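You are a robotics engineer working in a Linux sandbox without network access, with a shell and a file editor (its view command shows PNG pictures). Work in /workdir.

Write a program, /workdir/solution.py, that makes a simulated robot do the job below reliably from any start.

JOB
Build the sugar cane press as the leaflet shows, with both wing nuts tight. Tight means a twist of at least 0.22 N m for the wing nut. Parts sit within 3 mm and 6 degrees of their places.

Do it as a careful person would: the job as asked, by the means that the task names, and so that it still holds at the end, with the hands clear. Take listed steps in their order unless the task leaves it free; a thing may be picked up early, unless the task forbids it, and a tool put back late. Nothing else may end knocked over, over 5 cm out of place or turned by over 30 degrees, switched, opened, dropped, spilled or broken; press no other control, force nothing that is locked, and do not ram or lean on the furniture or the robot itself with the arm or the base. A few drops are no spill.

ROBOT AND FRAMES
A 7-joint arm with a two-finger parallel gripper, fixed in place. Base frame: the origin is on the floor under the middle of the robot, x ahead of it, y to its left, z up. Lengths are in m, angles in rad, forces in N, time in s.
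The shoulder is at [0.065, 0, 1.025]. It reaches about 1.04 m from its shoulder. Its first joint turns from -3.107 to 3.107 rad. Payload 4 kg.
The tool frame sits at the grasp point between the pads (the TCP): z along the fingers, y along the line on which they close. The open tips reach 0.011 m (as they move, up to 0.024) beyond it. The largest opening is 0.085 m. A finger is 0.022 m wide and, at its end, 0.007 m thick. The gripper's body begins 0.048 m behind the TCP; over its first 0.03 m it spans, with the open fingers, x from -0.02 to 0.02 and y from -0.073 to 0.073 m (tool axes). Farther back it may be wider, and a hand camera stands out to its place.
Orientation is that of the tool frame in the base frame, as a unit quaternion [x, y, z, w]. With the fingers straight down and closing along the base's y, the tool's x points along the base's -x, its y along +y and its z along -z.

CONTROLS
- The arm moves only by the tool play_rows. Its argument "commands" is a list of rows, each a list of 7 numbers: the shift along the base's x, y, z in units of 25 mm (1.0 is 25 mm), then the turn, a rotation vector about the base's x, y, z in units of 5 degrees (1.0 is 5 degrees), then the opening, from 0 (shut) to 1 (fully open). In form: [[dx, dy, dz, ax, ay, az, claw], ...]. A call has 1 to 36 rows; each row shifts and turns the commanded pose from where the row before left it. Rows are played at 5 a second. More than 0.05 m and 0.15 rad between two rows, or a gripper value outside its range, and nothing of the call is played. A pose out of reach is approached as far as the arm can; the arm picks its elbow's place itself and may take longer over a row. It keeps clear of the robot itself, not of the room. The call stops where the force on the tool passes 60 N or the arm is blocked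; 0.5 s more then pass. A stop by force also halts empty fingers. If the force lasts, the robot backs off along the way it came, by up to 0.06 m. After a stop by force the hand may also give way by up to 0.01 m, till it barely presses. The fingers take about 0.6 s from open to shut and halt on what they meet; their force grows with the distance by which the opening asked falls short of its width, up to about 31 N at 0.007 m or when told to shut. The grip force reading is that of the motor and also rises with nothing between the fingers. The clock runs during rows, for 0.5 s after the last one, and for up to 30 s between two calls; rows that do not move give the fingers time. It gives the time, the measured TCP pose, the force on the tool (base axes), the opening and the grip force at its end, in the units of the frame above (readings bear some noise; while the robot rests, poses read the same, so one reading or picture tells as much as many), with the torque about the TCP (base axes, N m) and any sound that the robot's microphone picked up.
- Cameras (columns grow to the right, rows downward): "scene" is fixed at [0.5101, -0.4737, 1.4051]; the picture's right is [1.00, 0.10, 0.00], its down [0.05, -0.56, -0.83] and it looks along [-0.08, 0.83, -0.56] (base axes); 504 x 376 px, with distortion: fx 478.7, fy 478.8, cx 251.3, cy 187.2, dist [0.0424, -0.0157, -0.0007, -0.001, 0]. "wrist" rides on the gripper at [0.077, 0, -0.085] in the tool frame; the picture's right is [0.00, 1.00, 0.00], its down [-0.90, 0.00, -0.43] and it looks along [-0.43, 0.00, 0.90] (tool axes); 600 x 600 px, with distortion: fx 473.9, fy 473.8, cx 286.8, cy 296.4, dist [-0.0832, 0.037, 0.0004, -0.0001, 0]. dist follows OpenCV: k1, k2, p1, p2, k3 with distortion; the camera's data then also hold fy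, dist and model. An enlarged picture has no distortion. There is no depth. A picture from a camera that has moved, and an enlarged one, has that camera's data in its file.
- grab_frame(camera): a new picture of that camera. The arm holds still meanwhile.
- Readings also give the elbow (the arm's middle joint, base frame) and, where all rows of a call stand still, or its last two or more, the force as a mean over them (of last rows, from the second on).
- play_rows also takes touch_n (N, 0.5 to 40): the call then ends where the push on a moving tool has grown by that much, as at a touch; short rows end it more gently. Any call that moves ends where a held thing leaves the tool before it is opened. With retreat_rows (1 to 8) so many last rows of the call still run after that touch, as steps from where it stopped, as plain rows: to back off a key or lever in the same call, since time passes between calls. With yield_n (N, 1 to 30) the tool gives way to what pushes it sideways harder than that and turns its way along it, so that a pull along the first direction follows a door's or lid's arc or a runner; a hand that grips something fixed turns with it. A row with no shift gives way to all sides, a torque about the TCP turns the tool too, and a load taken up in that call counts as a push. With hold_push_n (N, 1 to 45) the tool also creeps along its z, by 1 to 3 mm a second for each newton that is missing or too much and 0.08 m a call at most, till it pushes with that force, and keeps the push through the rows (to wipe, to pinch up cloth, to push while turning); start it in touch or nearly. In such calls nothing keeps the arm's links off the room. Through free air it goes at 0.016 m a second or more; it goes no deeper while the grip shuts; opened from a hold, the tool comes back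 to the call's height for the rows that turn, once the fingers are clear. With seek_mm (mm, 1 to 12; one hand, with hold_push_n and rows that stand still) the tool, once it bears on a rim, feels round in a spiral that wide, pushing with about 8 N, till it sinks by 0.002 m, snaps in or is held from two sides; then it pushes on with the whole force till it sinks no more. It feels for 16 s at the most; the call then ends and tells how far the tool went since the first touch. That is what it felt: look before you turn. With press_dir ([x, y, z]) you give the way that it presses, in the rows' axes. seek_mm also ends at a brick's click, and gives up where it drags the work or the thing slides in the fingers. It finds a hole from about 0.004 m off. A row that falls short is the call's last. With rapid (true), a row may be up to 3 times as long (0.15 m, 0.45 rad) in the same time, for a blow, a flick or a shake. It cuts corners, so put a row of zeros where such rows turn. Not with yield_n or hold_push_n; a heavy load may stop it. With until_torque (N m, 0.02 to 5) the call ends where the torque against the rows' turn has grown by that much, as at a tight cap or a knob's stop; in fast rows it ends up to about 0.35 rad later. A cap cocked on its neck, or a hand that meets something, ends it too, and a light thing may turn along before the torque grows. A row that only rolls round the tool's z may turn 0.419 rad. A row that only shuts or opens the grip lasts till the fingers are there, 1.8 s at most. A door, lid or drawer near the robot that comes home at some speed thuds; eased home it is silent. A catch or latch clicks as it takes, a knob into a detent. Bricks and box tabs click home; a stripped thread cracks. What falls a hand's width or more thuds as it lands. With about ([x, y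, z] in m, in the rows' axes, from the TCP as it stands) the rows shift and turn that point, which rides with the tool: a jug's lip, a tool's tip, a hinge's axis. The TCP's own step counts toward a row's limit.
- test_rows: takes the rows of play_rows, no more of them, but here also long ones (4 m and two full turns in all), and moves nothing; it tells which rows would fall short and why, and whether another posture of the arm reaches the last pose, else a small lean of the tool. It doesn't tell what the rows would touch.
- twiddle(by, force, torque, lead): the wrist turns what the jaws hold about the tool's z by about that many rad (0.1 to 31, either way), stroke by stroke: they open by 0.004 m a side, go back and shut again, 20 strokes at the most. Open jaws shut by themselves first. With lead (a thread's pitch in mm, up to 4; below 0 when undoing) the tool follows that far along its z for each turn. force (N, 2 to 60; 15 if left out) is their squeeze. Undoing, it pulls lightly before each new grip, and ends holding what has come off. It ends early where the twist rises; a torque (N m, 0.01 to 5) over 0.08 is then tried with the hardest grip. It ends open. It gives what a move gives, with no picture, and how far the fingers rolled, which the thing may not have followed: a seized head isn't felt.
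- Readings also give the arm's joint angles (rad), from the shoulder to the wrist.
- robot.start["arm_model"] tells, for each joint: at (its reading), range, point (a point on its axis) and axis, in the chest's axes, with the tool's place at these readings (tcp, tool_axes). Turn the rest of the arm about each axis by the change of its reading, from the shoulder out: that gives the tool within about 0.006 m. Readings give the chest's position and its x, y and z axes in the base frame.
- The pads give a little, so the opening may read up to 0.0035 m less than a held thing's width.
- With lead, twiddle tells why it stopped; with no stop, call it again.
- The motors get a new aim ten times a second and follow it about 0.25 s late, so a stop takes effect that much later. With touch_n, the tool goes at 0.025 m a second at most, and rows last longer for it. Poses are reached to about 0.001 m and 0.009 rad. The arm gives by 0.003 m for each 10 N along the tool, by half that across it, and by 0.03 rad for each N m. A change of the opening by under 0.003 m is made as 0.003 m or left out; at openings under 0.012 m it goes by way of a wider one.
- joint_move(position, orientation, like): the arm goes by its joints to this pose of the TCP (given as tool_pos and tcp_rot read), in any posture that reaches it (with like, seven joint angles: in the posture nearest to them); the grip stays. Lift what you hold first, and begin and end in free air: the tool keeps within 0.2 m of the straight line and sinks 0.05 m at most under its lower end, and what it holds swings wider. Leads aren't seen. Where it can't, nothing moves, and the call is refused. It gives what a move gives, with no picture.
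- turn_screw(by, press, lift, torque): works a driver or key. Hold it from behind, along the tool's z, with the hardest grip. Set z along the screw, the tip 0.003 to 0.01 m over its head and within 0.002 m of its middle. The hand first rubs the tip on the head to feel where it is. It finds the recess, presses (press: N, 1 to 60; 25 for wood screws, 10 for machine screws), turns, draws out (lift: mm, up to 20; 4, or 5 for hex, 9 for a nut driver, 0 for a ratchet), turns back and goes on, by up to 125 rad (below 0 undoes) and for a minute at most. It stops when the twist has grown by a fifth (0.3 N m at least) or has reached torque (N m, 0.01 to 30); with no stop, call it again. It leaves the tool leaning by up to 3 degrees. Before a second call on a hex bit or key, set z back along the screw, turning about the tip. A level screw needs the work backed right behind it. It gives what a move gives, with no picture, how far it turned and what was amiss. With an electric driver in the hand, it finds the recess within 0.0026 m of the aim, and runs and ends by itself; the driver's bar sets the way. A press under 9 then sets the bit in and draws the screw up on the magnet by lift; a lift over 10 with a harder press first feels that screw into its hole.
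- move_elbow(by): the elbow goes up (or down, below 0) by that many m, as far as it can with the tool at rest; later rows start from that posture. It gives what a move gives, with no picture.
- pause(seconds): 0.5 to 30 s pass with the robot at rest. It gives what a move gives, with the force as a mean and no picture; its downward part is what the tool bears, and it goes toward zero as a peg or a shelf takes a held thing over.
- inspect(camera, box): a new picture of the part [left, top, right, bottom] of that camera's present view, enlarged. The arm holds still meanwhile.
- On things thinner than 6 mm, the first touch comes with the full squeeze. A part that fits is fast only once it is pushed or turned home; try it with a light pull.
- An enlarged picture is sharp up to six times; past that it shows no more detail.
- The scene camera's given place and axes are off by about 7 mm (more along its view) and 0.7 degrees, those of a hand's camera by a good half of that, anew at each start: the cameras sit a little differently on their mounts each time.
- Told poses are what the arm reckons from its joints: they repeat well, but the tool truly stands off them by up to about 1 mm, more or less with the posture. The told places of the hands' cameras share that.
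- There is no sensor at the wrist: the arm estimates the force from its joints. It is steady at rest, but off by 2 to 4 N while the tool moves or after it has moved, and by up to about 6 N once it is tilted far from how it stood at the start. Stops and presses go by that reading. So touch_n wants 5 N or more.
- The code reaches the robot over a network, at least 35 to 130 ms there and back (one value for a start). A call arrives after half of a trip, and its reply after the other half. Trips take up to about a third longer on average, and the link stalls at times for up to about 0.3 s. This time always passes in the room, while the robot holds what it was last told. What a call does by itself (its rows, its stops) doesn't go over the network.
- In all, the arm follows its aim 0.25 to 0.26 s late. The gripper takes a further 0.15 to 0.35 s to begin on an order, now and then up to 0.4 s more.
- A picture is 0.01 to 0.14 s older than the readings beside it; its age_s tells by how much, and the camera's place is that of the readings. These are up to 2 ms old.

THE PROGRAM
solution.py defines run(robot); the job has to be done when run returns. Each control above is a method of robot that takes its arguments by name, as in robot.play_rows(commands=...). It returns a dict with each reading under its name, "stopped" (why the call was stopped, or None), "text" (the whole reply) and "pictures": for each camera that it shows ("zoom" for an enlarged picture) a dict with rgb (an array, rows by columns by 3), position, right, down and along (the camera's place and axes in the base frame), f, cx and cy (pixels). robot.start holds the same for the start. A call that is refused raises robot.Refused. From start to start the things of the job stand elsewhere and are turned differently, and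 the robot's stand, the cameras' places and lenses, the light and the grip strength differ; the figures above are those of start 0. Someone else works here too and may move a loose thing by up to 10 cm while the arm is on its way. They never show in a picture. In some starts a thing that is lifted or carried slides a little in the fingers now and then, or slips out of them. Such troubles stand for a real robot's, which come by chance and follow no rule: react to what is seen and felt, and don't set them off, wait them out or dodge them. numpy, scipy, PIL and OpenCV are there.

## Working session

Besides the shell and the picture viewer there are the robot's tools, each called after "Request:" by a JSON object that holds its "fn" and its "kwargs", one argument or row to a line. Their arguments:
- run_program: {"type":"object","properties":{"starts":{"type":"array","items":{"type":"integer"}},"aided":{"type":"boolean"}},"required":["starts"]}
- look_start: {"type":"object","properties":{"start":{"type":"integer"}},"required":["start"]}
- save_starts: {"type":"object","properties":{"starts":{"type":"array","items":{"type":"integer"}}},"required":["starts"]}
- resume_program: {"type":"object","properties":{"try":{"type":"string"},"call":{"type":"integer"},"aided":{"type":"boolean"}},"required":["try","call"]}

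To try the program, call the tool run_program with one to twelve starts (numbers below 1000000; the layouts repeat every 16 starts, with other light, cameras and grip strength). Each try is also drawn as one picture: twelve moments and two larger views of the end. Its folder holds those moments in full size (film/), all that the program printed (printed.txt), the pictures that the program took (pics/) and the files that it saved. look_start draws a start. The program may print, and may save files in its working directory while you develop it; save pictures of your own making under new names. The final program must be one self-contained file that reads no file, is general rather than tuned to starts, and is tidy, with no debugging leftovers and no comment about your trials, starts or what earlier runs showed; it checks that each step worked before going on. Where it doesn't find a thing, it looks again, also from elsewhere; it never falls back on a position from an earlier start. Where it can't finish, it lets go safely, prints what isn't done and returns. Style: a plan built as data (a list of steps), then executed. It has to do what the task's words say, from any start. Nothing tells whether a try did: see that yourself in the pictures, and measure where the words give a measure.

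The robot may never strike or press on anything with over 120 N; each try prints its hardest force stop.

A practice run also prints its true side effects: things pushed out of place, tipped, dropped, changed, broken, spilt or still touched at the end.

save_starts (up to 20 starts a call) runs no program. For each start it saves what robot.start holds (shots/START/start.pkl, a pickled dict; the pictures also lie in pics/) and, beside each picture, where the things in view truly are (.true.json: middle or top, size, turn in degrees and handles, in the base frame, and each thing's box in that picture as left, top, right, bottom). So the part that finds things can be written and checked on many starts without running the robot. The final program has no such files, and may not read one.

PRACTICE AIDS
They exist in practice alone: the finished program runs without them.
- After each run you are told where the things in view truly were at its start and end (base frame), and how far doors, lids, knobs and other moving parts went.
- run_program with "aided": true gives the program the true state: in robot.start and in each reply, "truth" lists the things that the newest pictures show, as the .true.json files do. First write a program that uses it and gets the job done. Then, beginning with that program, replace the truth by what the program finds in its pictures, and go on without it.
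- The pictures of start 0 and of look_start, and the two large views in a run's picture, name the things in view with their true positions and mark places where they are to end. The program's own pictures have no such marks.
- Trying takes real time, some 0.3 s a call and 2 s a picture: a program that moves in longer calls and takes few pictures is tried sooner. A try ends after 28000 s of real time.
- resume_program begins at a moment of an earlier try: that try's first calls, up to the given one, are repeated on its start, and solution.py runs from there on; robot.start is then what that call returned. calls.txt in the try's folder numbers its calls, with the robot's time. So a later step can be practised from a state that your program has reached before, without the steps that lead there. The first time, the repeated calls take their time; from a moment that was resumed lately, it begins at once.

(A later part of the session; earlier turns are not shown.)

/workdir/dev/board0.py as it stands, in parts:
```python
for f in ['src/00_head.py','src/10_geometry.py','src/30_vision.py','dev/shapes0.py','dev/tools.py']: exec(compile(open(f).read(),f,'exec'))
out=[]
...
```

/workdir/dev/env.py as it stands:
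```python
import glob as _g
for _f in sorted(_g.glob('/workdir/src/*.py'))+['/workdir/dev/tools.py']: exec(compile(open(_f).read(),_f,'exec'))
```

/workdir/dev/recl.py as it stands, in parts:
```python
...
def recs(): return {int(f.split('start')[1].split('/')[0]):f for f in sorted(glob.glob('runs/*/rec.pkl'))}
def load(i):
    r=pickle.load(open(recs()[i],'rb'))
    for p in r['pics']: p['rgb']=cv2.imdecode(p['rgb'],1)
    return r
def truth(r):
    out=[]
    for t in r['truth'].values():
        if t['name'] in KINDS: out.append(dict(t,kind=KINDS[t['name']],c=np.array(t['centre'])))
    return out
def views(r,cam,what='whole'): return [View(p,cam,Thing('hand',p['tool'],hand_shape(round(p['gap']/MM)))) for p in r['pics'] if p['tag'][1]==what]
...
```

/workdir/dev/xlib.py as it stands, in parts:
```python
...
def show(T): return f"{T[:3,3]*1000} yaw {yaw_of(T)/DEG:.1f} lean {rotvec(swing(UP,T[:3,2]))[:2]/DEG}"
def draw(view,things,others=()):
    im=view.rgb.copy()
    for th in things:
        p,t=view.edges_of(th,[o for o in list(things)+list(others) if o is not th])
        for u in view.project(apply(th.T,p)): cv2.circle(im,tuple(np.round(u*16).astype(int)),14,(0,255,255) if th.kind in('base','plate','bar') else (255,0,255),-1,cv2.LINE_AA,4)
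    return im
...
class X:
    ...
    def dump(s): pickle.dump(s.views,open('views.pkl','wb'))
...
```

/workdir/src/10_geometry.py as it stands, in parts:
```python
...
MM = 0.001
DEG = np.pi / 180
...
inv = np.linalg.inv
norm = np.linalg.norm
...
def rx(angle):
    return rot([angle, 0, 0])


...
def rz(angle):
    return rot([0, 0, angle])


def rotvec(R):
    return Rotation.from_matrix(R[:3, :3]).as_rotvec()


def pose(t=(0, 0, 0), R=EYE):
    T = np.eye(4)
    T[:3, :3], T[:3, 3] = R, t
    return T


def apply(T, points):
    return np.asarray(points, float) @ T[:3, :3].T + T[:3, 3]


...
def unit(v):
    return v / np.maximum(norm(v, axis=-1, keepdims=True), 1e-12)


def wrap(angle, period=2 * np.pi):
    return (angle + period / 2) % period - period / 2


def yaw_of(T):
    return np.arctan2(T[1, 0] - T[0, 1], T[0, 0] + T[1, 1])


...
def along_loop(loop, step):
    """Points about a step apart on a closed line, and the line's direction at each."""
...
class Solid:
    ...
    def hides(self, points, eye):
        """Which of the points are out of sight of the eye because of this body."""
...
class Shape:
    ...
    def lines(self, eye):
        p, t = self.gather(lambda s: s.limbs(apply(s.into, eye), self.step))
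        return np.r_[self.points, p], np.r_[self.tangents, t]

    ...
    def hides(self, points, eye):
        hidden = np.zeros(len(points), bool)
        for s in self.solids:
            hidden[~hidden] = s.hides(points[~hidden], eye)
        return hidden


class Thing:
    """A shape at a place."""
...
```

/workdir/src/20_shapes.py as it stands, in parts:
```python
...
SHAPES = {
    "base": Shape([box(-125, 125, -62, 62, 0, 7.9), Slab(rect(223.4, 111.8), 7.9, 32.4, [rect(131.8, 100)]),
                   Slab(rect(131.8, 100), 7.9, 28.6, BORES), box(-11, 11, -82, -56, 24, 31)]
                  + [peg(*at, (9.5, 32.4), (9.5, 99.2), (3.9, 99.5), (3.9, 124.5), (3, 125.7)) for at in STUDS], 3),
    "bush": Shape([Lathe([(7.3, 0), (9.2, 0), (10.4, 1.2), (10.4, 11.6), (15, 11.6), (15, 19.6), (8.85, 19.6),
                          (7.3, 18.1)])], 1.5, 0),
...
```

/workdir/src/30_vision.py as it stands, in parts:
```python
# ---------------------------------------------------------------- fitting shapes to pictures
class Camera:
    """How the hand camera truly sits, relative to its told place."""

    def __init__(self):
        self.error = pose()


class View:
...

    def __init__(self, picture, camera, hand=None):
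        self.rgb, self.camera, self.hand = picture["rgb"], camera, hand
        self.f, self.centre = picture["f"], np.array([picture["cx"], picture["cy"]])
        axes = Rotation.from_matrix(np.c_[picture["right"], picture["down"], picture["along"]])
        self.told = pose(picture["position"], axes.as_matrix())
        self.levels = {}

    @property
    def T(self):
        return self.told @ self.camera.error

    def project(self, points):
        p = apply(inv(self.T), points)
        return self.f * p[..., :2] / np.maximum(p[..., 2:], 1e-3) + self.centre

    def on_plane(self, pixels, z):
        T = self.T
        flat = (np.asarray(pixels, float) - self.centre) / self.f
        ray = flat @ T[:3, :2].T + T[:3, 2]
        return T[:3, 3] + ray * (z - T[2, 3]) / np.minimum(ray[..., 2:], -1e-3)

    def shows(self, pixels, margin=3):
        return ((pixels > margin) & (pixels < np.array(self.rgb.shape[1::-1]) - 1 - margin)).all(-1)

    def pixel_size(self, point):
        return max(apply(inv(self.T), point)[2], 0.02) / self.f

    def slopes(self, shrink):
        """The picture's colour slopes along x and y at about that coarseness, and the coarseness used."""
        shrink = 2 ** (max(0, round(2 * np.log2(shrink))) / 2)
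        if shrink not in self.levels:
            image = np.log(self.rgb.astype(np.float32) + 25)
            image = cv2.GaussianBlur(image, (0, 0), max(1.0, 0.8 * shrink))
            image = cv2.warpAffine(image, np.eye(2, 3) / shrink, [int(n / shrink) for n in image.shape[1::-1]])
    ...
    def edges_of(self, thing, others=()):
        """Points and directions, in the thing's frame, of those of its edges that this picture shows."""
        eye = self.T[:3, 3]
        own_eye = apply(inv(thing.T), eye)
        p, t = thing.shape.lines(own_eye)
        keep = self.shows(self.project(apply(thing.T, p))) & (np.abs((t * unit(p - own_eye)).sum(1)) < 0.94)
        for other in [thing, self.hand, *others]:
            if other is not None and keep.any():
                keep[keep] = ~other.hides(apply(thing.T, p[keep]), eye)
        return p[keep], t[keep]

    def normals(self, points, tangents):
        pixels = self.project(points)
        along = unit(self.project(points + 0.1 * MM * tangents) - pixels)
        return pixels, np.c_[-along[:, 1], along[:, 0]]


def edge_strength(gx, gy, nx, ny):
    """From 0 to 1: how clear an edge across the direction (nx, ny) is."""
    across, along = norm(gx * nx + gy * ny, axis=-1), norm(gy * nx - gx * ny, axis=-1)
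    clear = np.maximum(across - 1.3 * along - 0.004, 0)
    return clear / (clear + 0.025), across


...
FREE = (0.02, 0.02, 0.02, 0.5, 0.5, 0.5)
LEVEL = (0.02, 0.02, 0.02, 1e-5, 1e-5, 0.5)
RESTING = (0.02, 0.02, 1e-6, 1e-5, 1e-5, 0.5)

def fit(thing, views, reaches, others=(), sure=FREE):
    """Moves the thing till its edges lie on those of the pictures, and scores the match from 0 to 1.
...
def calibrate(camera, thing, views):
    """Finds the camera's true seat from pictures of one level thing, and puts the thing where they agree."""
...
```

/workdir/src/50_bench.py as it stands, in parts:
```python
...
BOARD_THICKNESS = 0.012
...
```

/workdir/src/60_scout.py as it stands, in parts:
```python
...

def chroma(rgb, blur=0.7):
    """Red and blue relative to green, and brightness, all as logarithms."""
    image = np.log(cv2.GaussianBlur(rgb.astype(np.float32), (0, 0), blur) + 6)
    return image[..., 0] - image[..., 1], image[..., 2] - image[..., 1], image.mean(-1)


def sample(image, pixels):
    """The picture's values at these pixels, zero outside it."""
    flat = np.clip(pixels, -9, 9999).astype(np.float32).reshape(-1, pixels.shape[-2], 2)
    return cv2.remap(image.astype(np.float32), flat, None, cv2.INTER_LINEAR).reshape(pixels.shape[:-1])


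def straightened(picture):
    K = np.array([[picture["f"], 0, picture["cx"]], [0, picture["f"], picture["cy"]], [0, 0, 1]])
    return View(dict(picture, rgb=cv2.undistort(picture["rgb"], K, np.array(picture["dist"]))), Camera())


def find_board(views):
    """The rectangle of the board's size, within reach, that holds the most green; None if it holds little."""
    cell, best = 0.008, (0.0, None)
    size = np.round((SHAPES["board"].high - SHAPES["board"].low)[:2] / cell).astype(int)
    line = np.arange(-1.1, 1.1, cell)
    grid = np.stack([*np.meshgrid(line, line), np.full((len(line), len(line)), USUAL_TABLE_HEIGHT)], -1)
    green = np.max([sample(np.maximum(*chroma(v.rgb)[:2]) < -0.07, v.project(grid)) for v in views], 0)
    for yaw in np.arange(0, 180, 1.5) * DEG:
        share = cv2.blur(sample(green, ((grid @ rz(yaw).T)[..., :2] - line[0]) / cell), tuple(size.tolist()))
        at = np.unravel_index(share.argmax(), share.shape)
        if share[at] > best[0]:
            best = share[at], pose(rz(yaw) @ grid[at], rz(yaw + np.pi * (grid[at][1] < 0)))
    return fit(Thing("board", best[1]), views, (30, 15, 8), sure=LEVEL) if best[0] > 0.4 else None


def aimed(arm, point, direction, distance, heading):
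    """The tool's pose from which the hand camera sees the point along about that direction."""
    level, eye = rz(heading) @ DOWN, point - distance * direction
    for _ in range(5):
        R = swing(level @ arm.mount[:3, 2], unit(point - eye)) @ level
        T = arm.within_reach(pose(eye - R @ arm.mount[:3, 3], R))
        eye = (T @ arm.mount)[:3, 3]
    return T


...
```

View /workdir/pics/m.png

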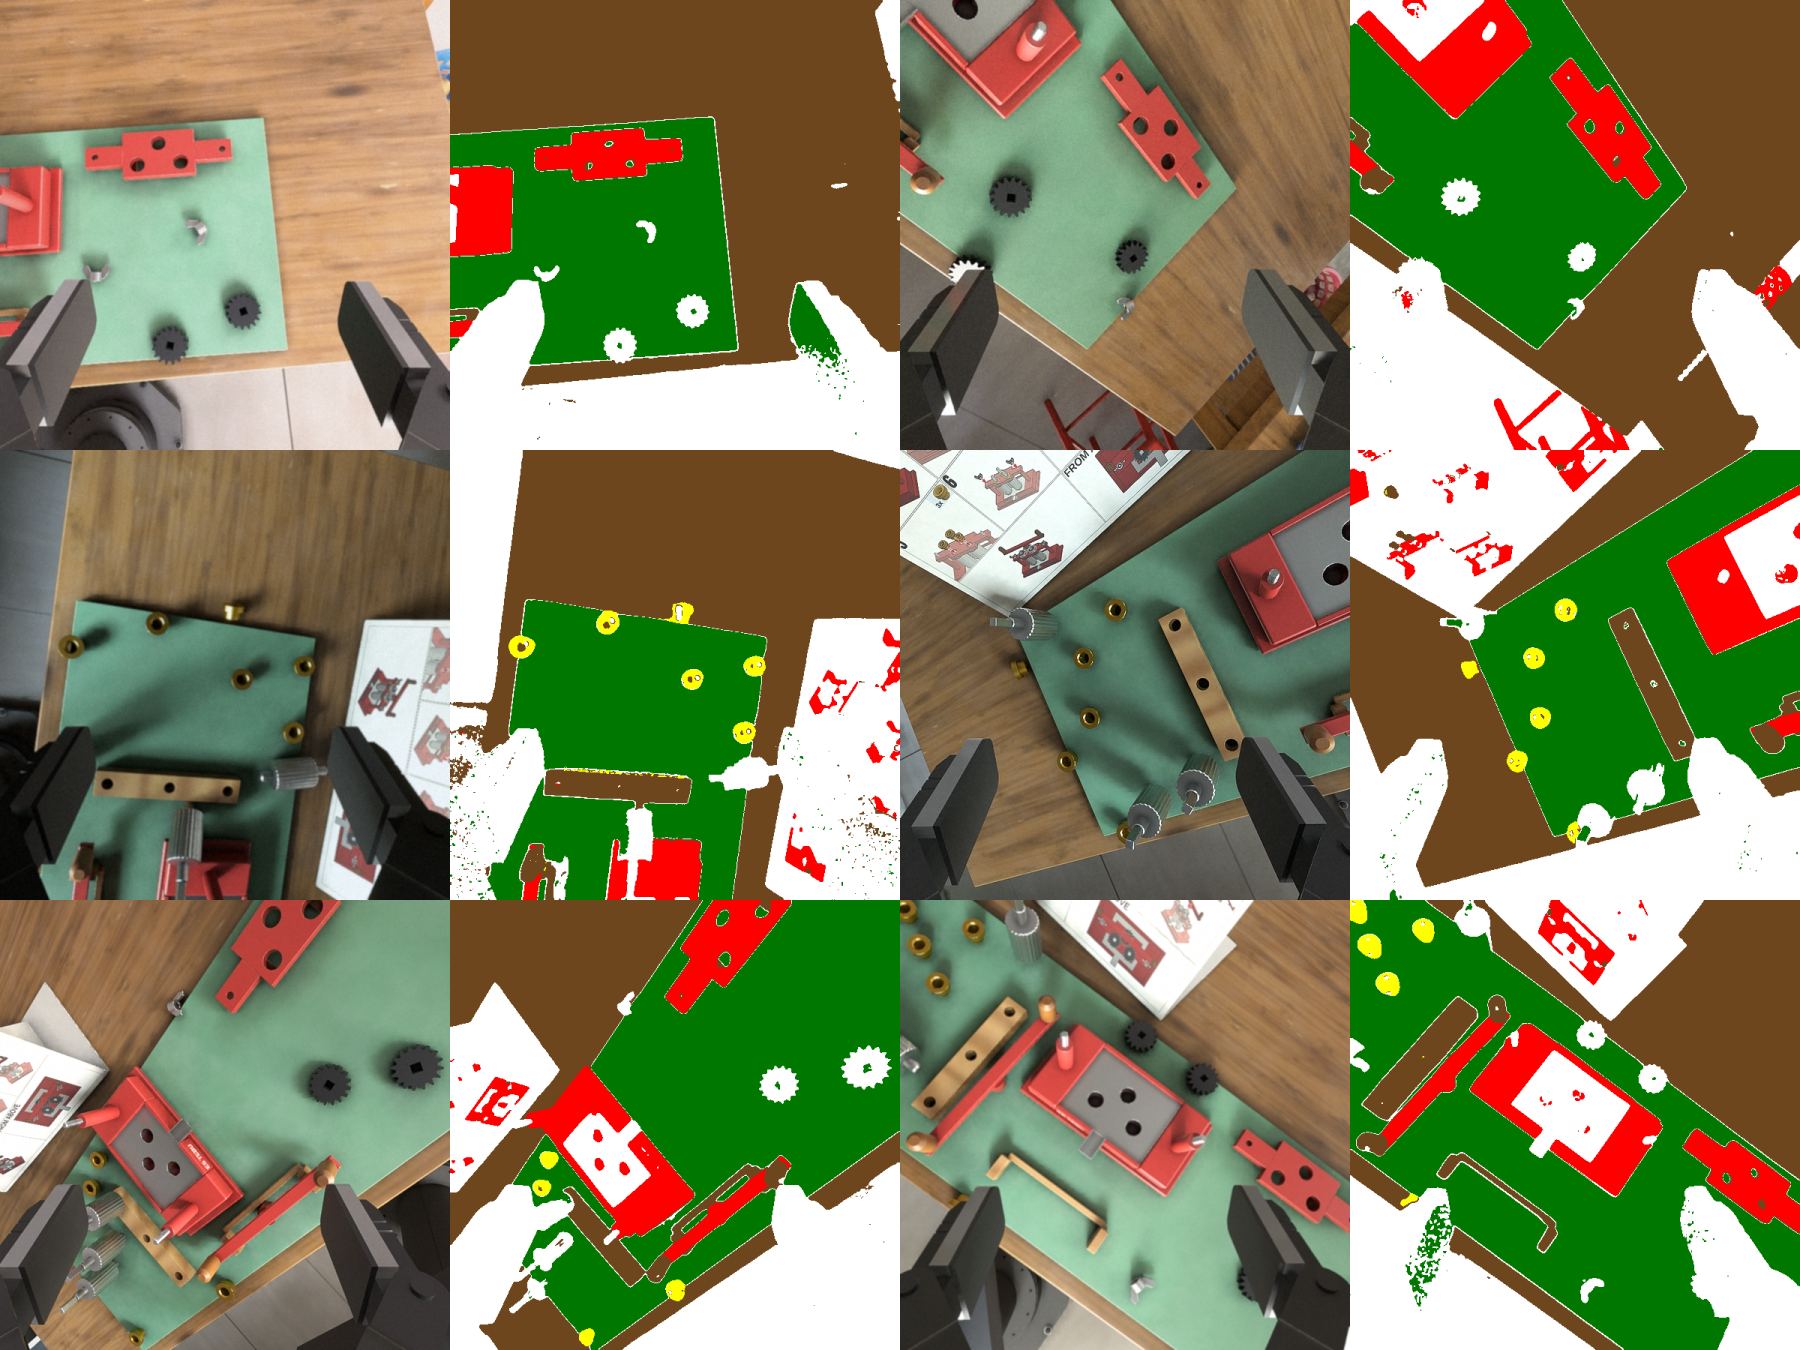

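```bash
cd /workdir && python3 - <<'E'
s=open('src/30_vision.py').read()
s=s.replace('''class Camera:
    """How the hand camera truly sits, relative to its told place."""

    def __init__(self):
        self.error = pose()

''','''GREY, GREEN, WOOD, RED, BRASS = range(5)
BOARD_CHROMA = (-0.33, -0.19)


def chroma(rgb):
    """Red and blue relative to green, and brightness, all as logarithms."""
    image = np.log(cv2.GaussianBlur(rgb.astype(np.float32), (0, 0), 1.0) + 6)
    return image[..., 0] - image[..., 1], image[..., 2] - image[..., 1], image.mean(-1)


class Camera:
    """How a camera truly sits, relative to its told place, and its colour cast."""

    def __init__(self):
        self.error, self.cast = pose(), np.zeros(2)

    def balance(self, view):
        red, blue, _ = chroma(view.rgb)
        green = np.maximum(red, blue) < -0.07
        if green.mean() > 0.05:
            self.cast = np.array([np.median(red[green]), np.median(blue[green])]) - BOARD_CHROMA

''')
s=s.replace('''    def project(self, points):''','''    @property
    def eye(self):
        return self.T[:3, 3]

    @cached_property
    def colours(self):
        red, blue = np.array(chroma(self.rgb)[:2]) - self.camera.cast[:, None, None]
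        tests = [(blue < -0.55) & (-blue > 2.3 * red + 0.1) & (red > -0.2), (red > 0.2) & (blue > -0.45 * red),
                 (red > 0.08) & (blue < -0.12), np.maximum(red, blue) < -0.07]
        return np.select(tests, [BRASS, RED, WOOD, GREEN], GREY).astype(np.uint8)

    def covered(self, pixels, things, z):
        """Which of these pixels show one of the things, none of which lies under height z."""
        points, hit = self.on_plane(pixels, z), np.zeros(len(pixels), bool)
        for thing in things:
            hit[~hit] = thing.hides(points[~hit], self.eye)
        return hit

    def project(self, points):''')
s=s.replace("        eye = self.T[:3, 3]\n        own_eye","        eye = self.eye\n        own_eye")
open('src/30_vision.py','w').write(s)

s=open('src/60_scout.py').read()
a=s.index('def chroma'); b=s.index('def sample')
s=s[:a]+s[b:]
a=s.index('def aimed')
tail=s[a:]; s=s[:a]
s=s.replace("np.maximum(*chroma(v.rgb)[:2]) < -0.07","v.colours == GREEN")
s+='''def find_leaflet(board, views):
    """The bright sheet that leans behind the board; None if there is none."""
    sheet = SHAPES["leaflet"].solids[0]
    rim = along_loop(sheet.loops[0], 0.035)[0]
    inward = 0.013 * unit(sheet.loops[0].mean(0) - rim)
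    rings = [apply(sheet.frame, np.c_[rim + side * inward, np.zeros(len(rim))]) for side in (1, -1)]
    places = np.stack(np.meshgrid(np.arange(-0.6, 0.6, 0.014), np.arange(0.15, 0.45, 0.012), -BOARD_THICKNESS), -1)
    places, bright, best = places.reshape(-1, 1, 3), [chroma(v.rgb)[2] for v in views], (0.12, None)
    for yaw in np.arange(-30, 31, 4) * DEG:
        marks = 0
        for view, image in zip(views, bright):
            inner, outer = (view.project(apply(board.T, places + ring @ rz(yaw).T)) for ring in rings)
            step = np.clip(sample(image, inner) - sample(image, outer), -0.2, 0.5)
            marks = marks + (step * view.shows(outer) * sample(view.colours == GREY, inner)).mean(1)
        if marks.max() > best[0]:
            best = marks.max(), board.T @ pose(places[marks.argmax(), 0], rz(yaw))
    return None if best[1] is None else fit(Thing("leaflet", best[1]), views, (25, 12), sure=LEVEL)


# For each kind: its colours, the main one first, and how it may lie, as (tilts, count of yaws, spins) in degrees.
COLOURS = {"base": (RED, GREY), "plate": (RED,), "bar": (RED, WOOD), "bush": (BRASS,), "roller": (GREY,),
           "gear": (GREY,), "nut": (GREY,)}
STANCES = {
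    "base": [((0,), 60, (0,))],
    "plate": [((0,), 60, (0,))],
    "bar": [((0, 90), 60, (0,))],
    "bush": [((0, 180), 1, (0,)), ((25, 45, 68, 90, 115, 150), 18, (0,))],
    "roller": [((0,), 1, (0, 30, 60)), ((15, 30, 45, 60, 75, 90, 105), 40, (0,))],
    "gear": [((0,), 1, (0, 6, 11, 17)), ((15, 28, 45, 65, 88), 15, (0, 7.5, 15))],
    "nut": [((0, 180), 1, range(0, 180, 12)), ((25, 50, 72, 90, 110, 130), 24, (0, 22, -22, 55, -55, 90))],
}


@lru_cache(None)
def stances(kind):
    """The rotations in which such a thing is looked for, and the height of its middle in each."""
    shape = SHAPES[kind]
    turns = np.array([rz(2 * np.pi * k / yaws) @ rx(tilt * DEG) @ rz(spin * DEG) for tilts, yaws, spins in STANCES[kind]
                      for tilt in tilts for k in range(yaws) for spin in spins])
    return turns, ((shape.middle - shape.points) @ turns[:, 2].T).max(0)


@lru_cache(None)
def sketch(kind, side):
    """Some edges that such a thing shows to that side, measured from its middle."""
    shape = SHAPES[kind]
    eye = shape.middle + 0.4 * unit(np.array(side, float))
    p, t = shape.lines(eye)
    shown = np.flatnonzero(~shape.hides(p, eye) & (np.abs((t * unit(p - eye)).sum(1)) < 0.9))
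    shown = shown[np.linspace(0, len(shown) - 1, 110).astype(int)]
    return p[shown] - shape.middle, t[shown]


def guesses(view, kind, pixel, ground, count):
    """The poses near that pixel in which the picture's edges look most like such a thing."""
    shape, window, bins = SHAPES[kind], 13, 8
    gx, gy, shrink = view.slopes(shape.radius / 20 / view.pixel_size(view.on_plane(pixel, ground + 0.02)))
    angles = np.arange(bins) * np.pi / bins
    maps = np.array([edge_strength(gx, gy, np.cos(a), np.sin(a))[0] for a in angles])
    tinted = cv2.warpAffine(np.isin(view.colours, COLOURS[kind]).astype(np.float32), np.eye(2, 3) / shrink, gx.shape[1::-1])
    maps = (maps - 0.5 * maps.mean(0) + 0.3) * cv2.dilate(cv2.blur(tinted, (2, 2)), np.ones((3, 3)))
    pad, side = 4 * window, 2 * window + 1
    tiles = np.lib.stride_tricks.sliding_window_view(np.pad(maps, [(0, 0), (pad, pad), (pad, pad)]), (side, side), (1, 2))
    found = []
    for R, height in zip(*stances(kind)):
        middle = view.on_plane(pixel, ground + height)
        p, t = sketch(kind, tuple(np.round(5 * unit(view.eye - middle) @ R).astype(int)))
        at, normal = view.normals(middle + p @ R.T, t @ R.T)
        x, y = np.clip(np.round(at / shrink).astype(int) + pad - window, 0, np.array(tiles.shape[2:0:-1]) - 1).T
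        marks = tiles[np.round(np.arctan2(normal[:, 1], normal[:, 0]) * bins / np.pi).astype(int) % bins, y, x].mean(0)
        shift = (np.array(np.unravel_index(marks.argmax(), marks.shape))[::-1] - window) * shrink
        found.append((marks.max(), pose(view.on_plane(pixel + shift, ground + height) - R @ shape.middle, R)))
    found.sort(key=lambda guess: -guess[0])
    chosen = []
    for _, T in found[:12 * count]:
        if len(chosen) < count and all(norm(rotvec(T @ inv(other))) > 20 * DEG for other in chosen):
            chosen.append(T)
    return chosen


def filling(view, thing, others):
    """How well its colour fills the thing's outline and stays out of a band round it, and the share of it in sight."""
    at = view.project(apply(thing.T, thing.shape.points))
    cell = thing.shape.radius / 24 / view.pixel_size(thing.middle)
    grid = np.stack(np.meshgrid(*[np.arange(a - 4 * cell, b + 4 * cell, cell)[:150] for a, b in zip(at.min(0), at.max(0))]), -1)
    pixels, low = grid.reshape(-1, 2), thing.middle[2] - thing.shape.radius
    own = view.covered(pixels, [thing], low).reshape(grid.shape[:2]).astype(np.uint8)
    band = cv2.dilate(own, np.ones((7, 7))) > cv2.dilate(own, np.ones((3, 3)))
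    own, band, shown = own.ravel() > 0, band.ravel(), view.shows(pixels)
    blockers = [t for t in [view.hand, *others] if t is not None]
    alike = [t for t in others if COLOURS[thing.kind][0] in COLOURS.get(t.kind, ())]
    seen = own & shown & ~view.covered(pixels, blockers, thing.middle[2])
    band &= shown & ~view.covered(pixels, blockers[:1] + alike, low)
    if not seen.any():
        return 0.0, 0.0
    colour = view.colours[tuple(np.clip(pixels.astype(int)[:, ::-1], 0, np.array(view.colours.shape) - 1).T)]
    spilt = (colour[band] == COLOURS[thing.kind][0]).sum() / max(band.sum(), 1)
    return np.isin(colour[seen], COLOURS[thing.kind]).mean() - 0.6 * spilt, seen.sum() / own.sum()


def search(views, kind, pixel, ground, others, also=()):
    """The best pose for such a thing near that pixel of the first view; its merit is 0.3 or more if it is real."""
    r = SHAPES[kind].radius / MM
    sure = FREE if len(views) > 1 or r > 80 else SINGLE_VIEW
    found = [fit(Thing(kind, T), views, (r / 5, r / 10), others, sure)
             for T in [*also, *guesses(views[0], kind, pixel, ground, 7)]]
    found = sorted(found, key=lambda thing: -thing.score)[:3]
    for thing in found:
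        fit(thing, views, (min(r / 10, 4), min(r / 16, 2)), others, sure)
        fill, shown = filling(views[0], thing, others)
        thing.merit = thing.score * fill * min(1, shown / 0.6)
    return max(found, key=lambda thing: thing.merit)


'''+tail
open('src/60_scout.py','w').write(s)
s=open('src/30_vision.py').read()
s=s.replace("RESTING = (","SINGLE_VIEW = (0.02, 0.02, 1e-5, 0.5, 0.5, 0.5)\nRESTING = (")
open('src/30_vision.py','w').write(s)
E
cat > dev/s1.py <<'E'
exec(open('dev/recl.py').read())
from multiprocessing import Pool
def prep(i):
    r=load(i); cam=Camera(); W=views(r,cam); cam.balance(W[1]); sc=straightened(r['start']['pictures']['scene'])
    board=find_board([sc]); leaf=find_leaflet(board,[sc]); tr=truth(r); tb=[t for t in tr if t['kind']=='base'][0]
    base=search([W[1]],'base',W[1].project(tb['c']+[0.03,0.02,-0.04]),board.T[2,3],[])
    m=base.merit; vs=[v for v in W if filling(v,base,[])[1]>0.4]
    calibrate(cam,base,vs); board.T[2,3]=base.T[2,3]-0.0055
    fit(board,W,(30,15,6),[base],RESTING); l0=leaf.T.copy(); leaf.T[2,3]=board.T[2,3]-0.012; fit(leaf,W,(40,20,8),[base],RESTING)
    s=f"{i} base {m:.2f} {np.round((base.middle-tb['c'])*1000)} {wrap(yaw_of(base.T)-tb['yaw']*DEG)/DEG:.1f} n {len(vs)} board {board.score:.2f} z {board.T[2,3]:.4f} leaf {leaf.score:.2f} {show(inv(board.T)@leaf.T)[:34]} moved {norm(leaf.T[:2,3]-l0[:2,3])*1000:.0f}"
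    pickle.dump((cam.error,cam.cast,board.T,leaf.T,base.T),open(f'dev/prep{i}.pkl','wb'))
    return s,cv2.resize(draw(W[0],[board,leaf,base,Thing('holders',board.T)]),(400,400),interpolation=cv2.INTER_AREA)
if __name__=='__main__':
    with Pool(2) as p: out=p.map(prep,list(recs()))
    for s,_ in out: print(s)
    sheet([o[1] for o in out],cols=4)
E
export OMP_NUM_THREADS=1 OPENBLAS_NUM_THREADS=1; time python3 dev/s1.py
```

```text
16 base 0.75 [0. 1. 2.] 0.6 n 4 board 0.80 z 0.7505 leaf 0.76 [-281.64  216.81  -12.  ] yaw -1.8 moved 10
17 base 0.66 [-1.  0.  8.] 0.1 n 2 board 0.67 z 0.7567 leaf 0.67 [-284.59  223.23  -12.  ] yaw -3.1 moved 12
18 base 0.60 [-0.  0.  5.] -0.4 n 2 board 0.59 z 0.7533 leaf 0.67 [-247.83  250.79  -12.  ] yaw 1.3  moved 15
19 base 0.70 [0. 3. 0.] 0.1 n 2 board 0.67 z 0.7487 leaf 0.67 [-298.69  218.95  -12.  ] yaw -3.5 moved 15
20 base 0.60 [1. 1. 5.] 0.0 n 4 board 0.69 z 0.7534 leaf 0.72 [-254.79  262.18  -12.  ] yaw -5.5 moved 24
21 base 0.60 [-11. -10.  39.] 0.3 n 3 board 0.27 z 0.7872 leaf 0.53 [-261.59  240.05  -12.  ] yaw -2.8 moved 10
22 base 0.64 [ 1. -0.  3.] -0.1 n 3 board 0.35 z 0.7519 leaf 0.33 [-236.95  207.95  -12.  ] yaw -1.4 moved 22
23 base 0.67 [2. 1. 1.] 0.5 n 3 board 0.39 z 0.7497 leaf 0.32 [-259.36  217.33  -12.  ] yaw -3.4 moved 11
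24 base 0.65 [1. 1. 4.] 0.5 n 2 board 0.68 z 0.7530 leaf 0.77 [-216.93  272.67  -12.  ] yaw 7.7  moved 14
25 base 0.58 [-2. -2.  6.] 0.3 n 3 board 0.61 z 0.7550 leaf 0.66 [-262.11  243.27  -12.  ] yaw -3.2 moved 7
26 base 0.70 [-1.  0.  3.] 0.1 n 2 board 0.71 z 0.7516 leaf 0.80 [-229.37  232.3   -12.  ] yaw 9.1  moved 12
27 base 0.63 [ 1.  3. -1.] -0.4 n 2 board 0.59 z 0.7478 leaf 0.67 [-228.97  255.04  -12.  ] yaw -7.0 moved 9
28 base 0.66 [-1.  2.  4.] 0.0 n 3 board 0.53 z 0.7529 leaf 0.62 [-284.64  222.03  -12.  ] yaw 7.6  moved 20
29 base 0.68 [ 1. -1.  5.] 0.0 n 4 board 0.82 z 0.7539 leaf 0.76 [-256.39  247.83  -12.  ] yaw -7.7 moved 9
30 base 0.63 [ 1. -1.  5.] -0.2 n 2 board 0.71 z 0.7536 leaf 0.70 [-265.37  235.76  -12.  ] yaw 6.8  moved 9
31 base 0.59 [ 1.  4. -4.] -0.0 n 2 board 0.39 z 0.7445 leaf 0.57 [-238.45  232.45  -12.  ] yaw -7.6 moved 14
real	0m12.387s
user	0m22.773s
sys	0m0.585s
```

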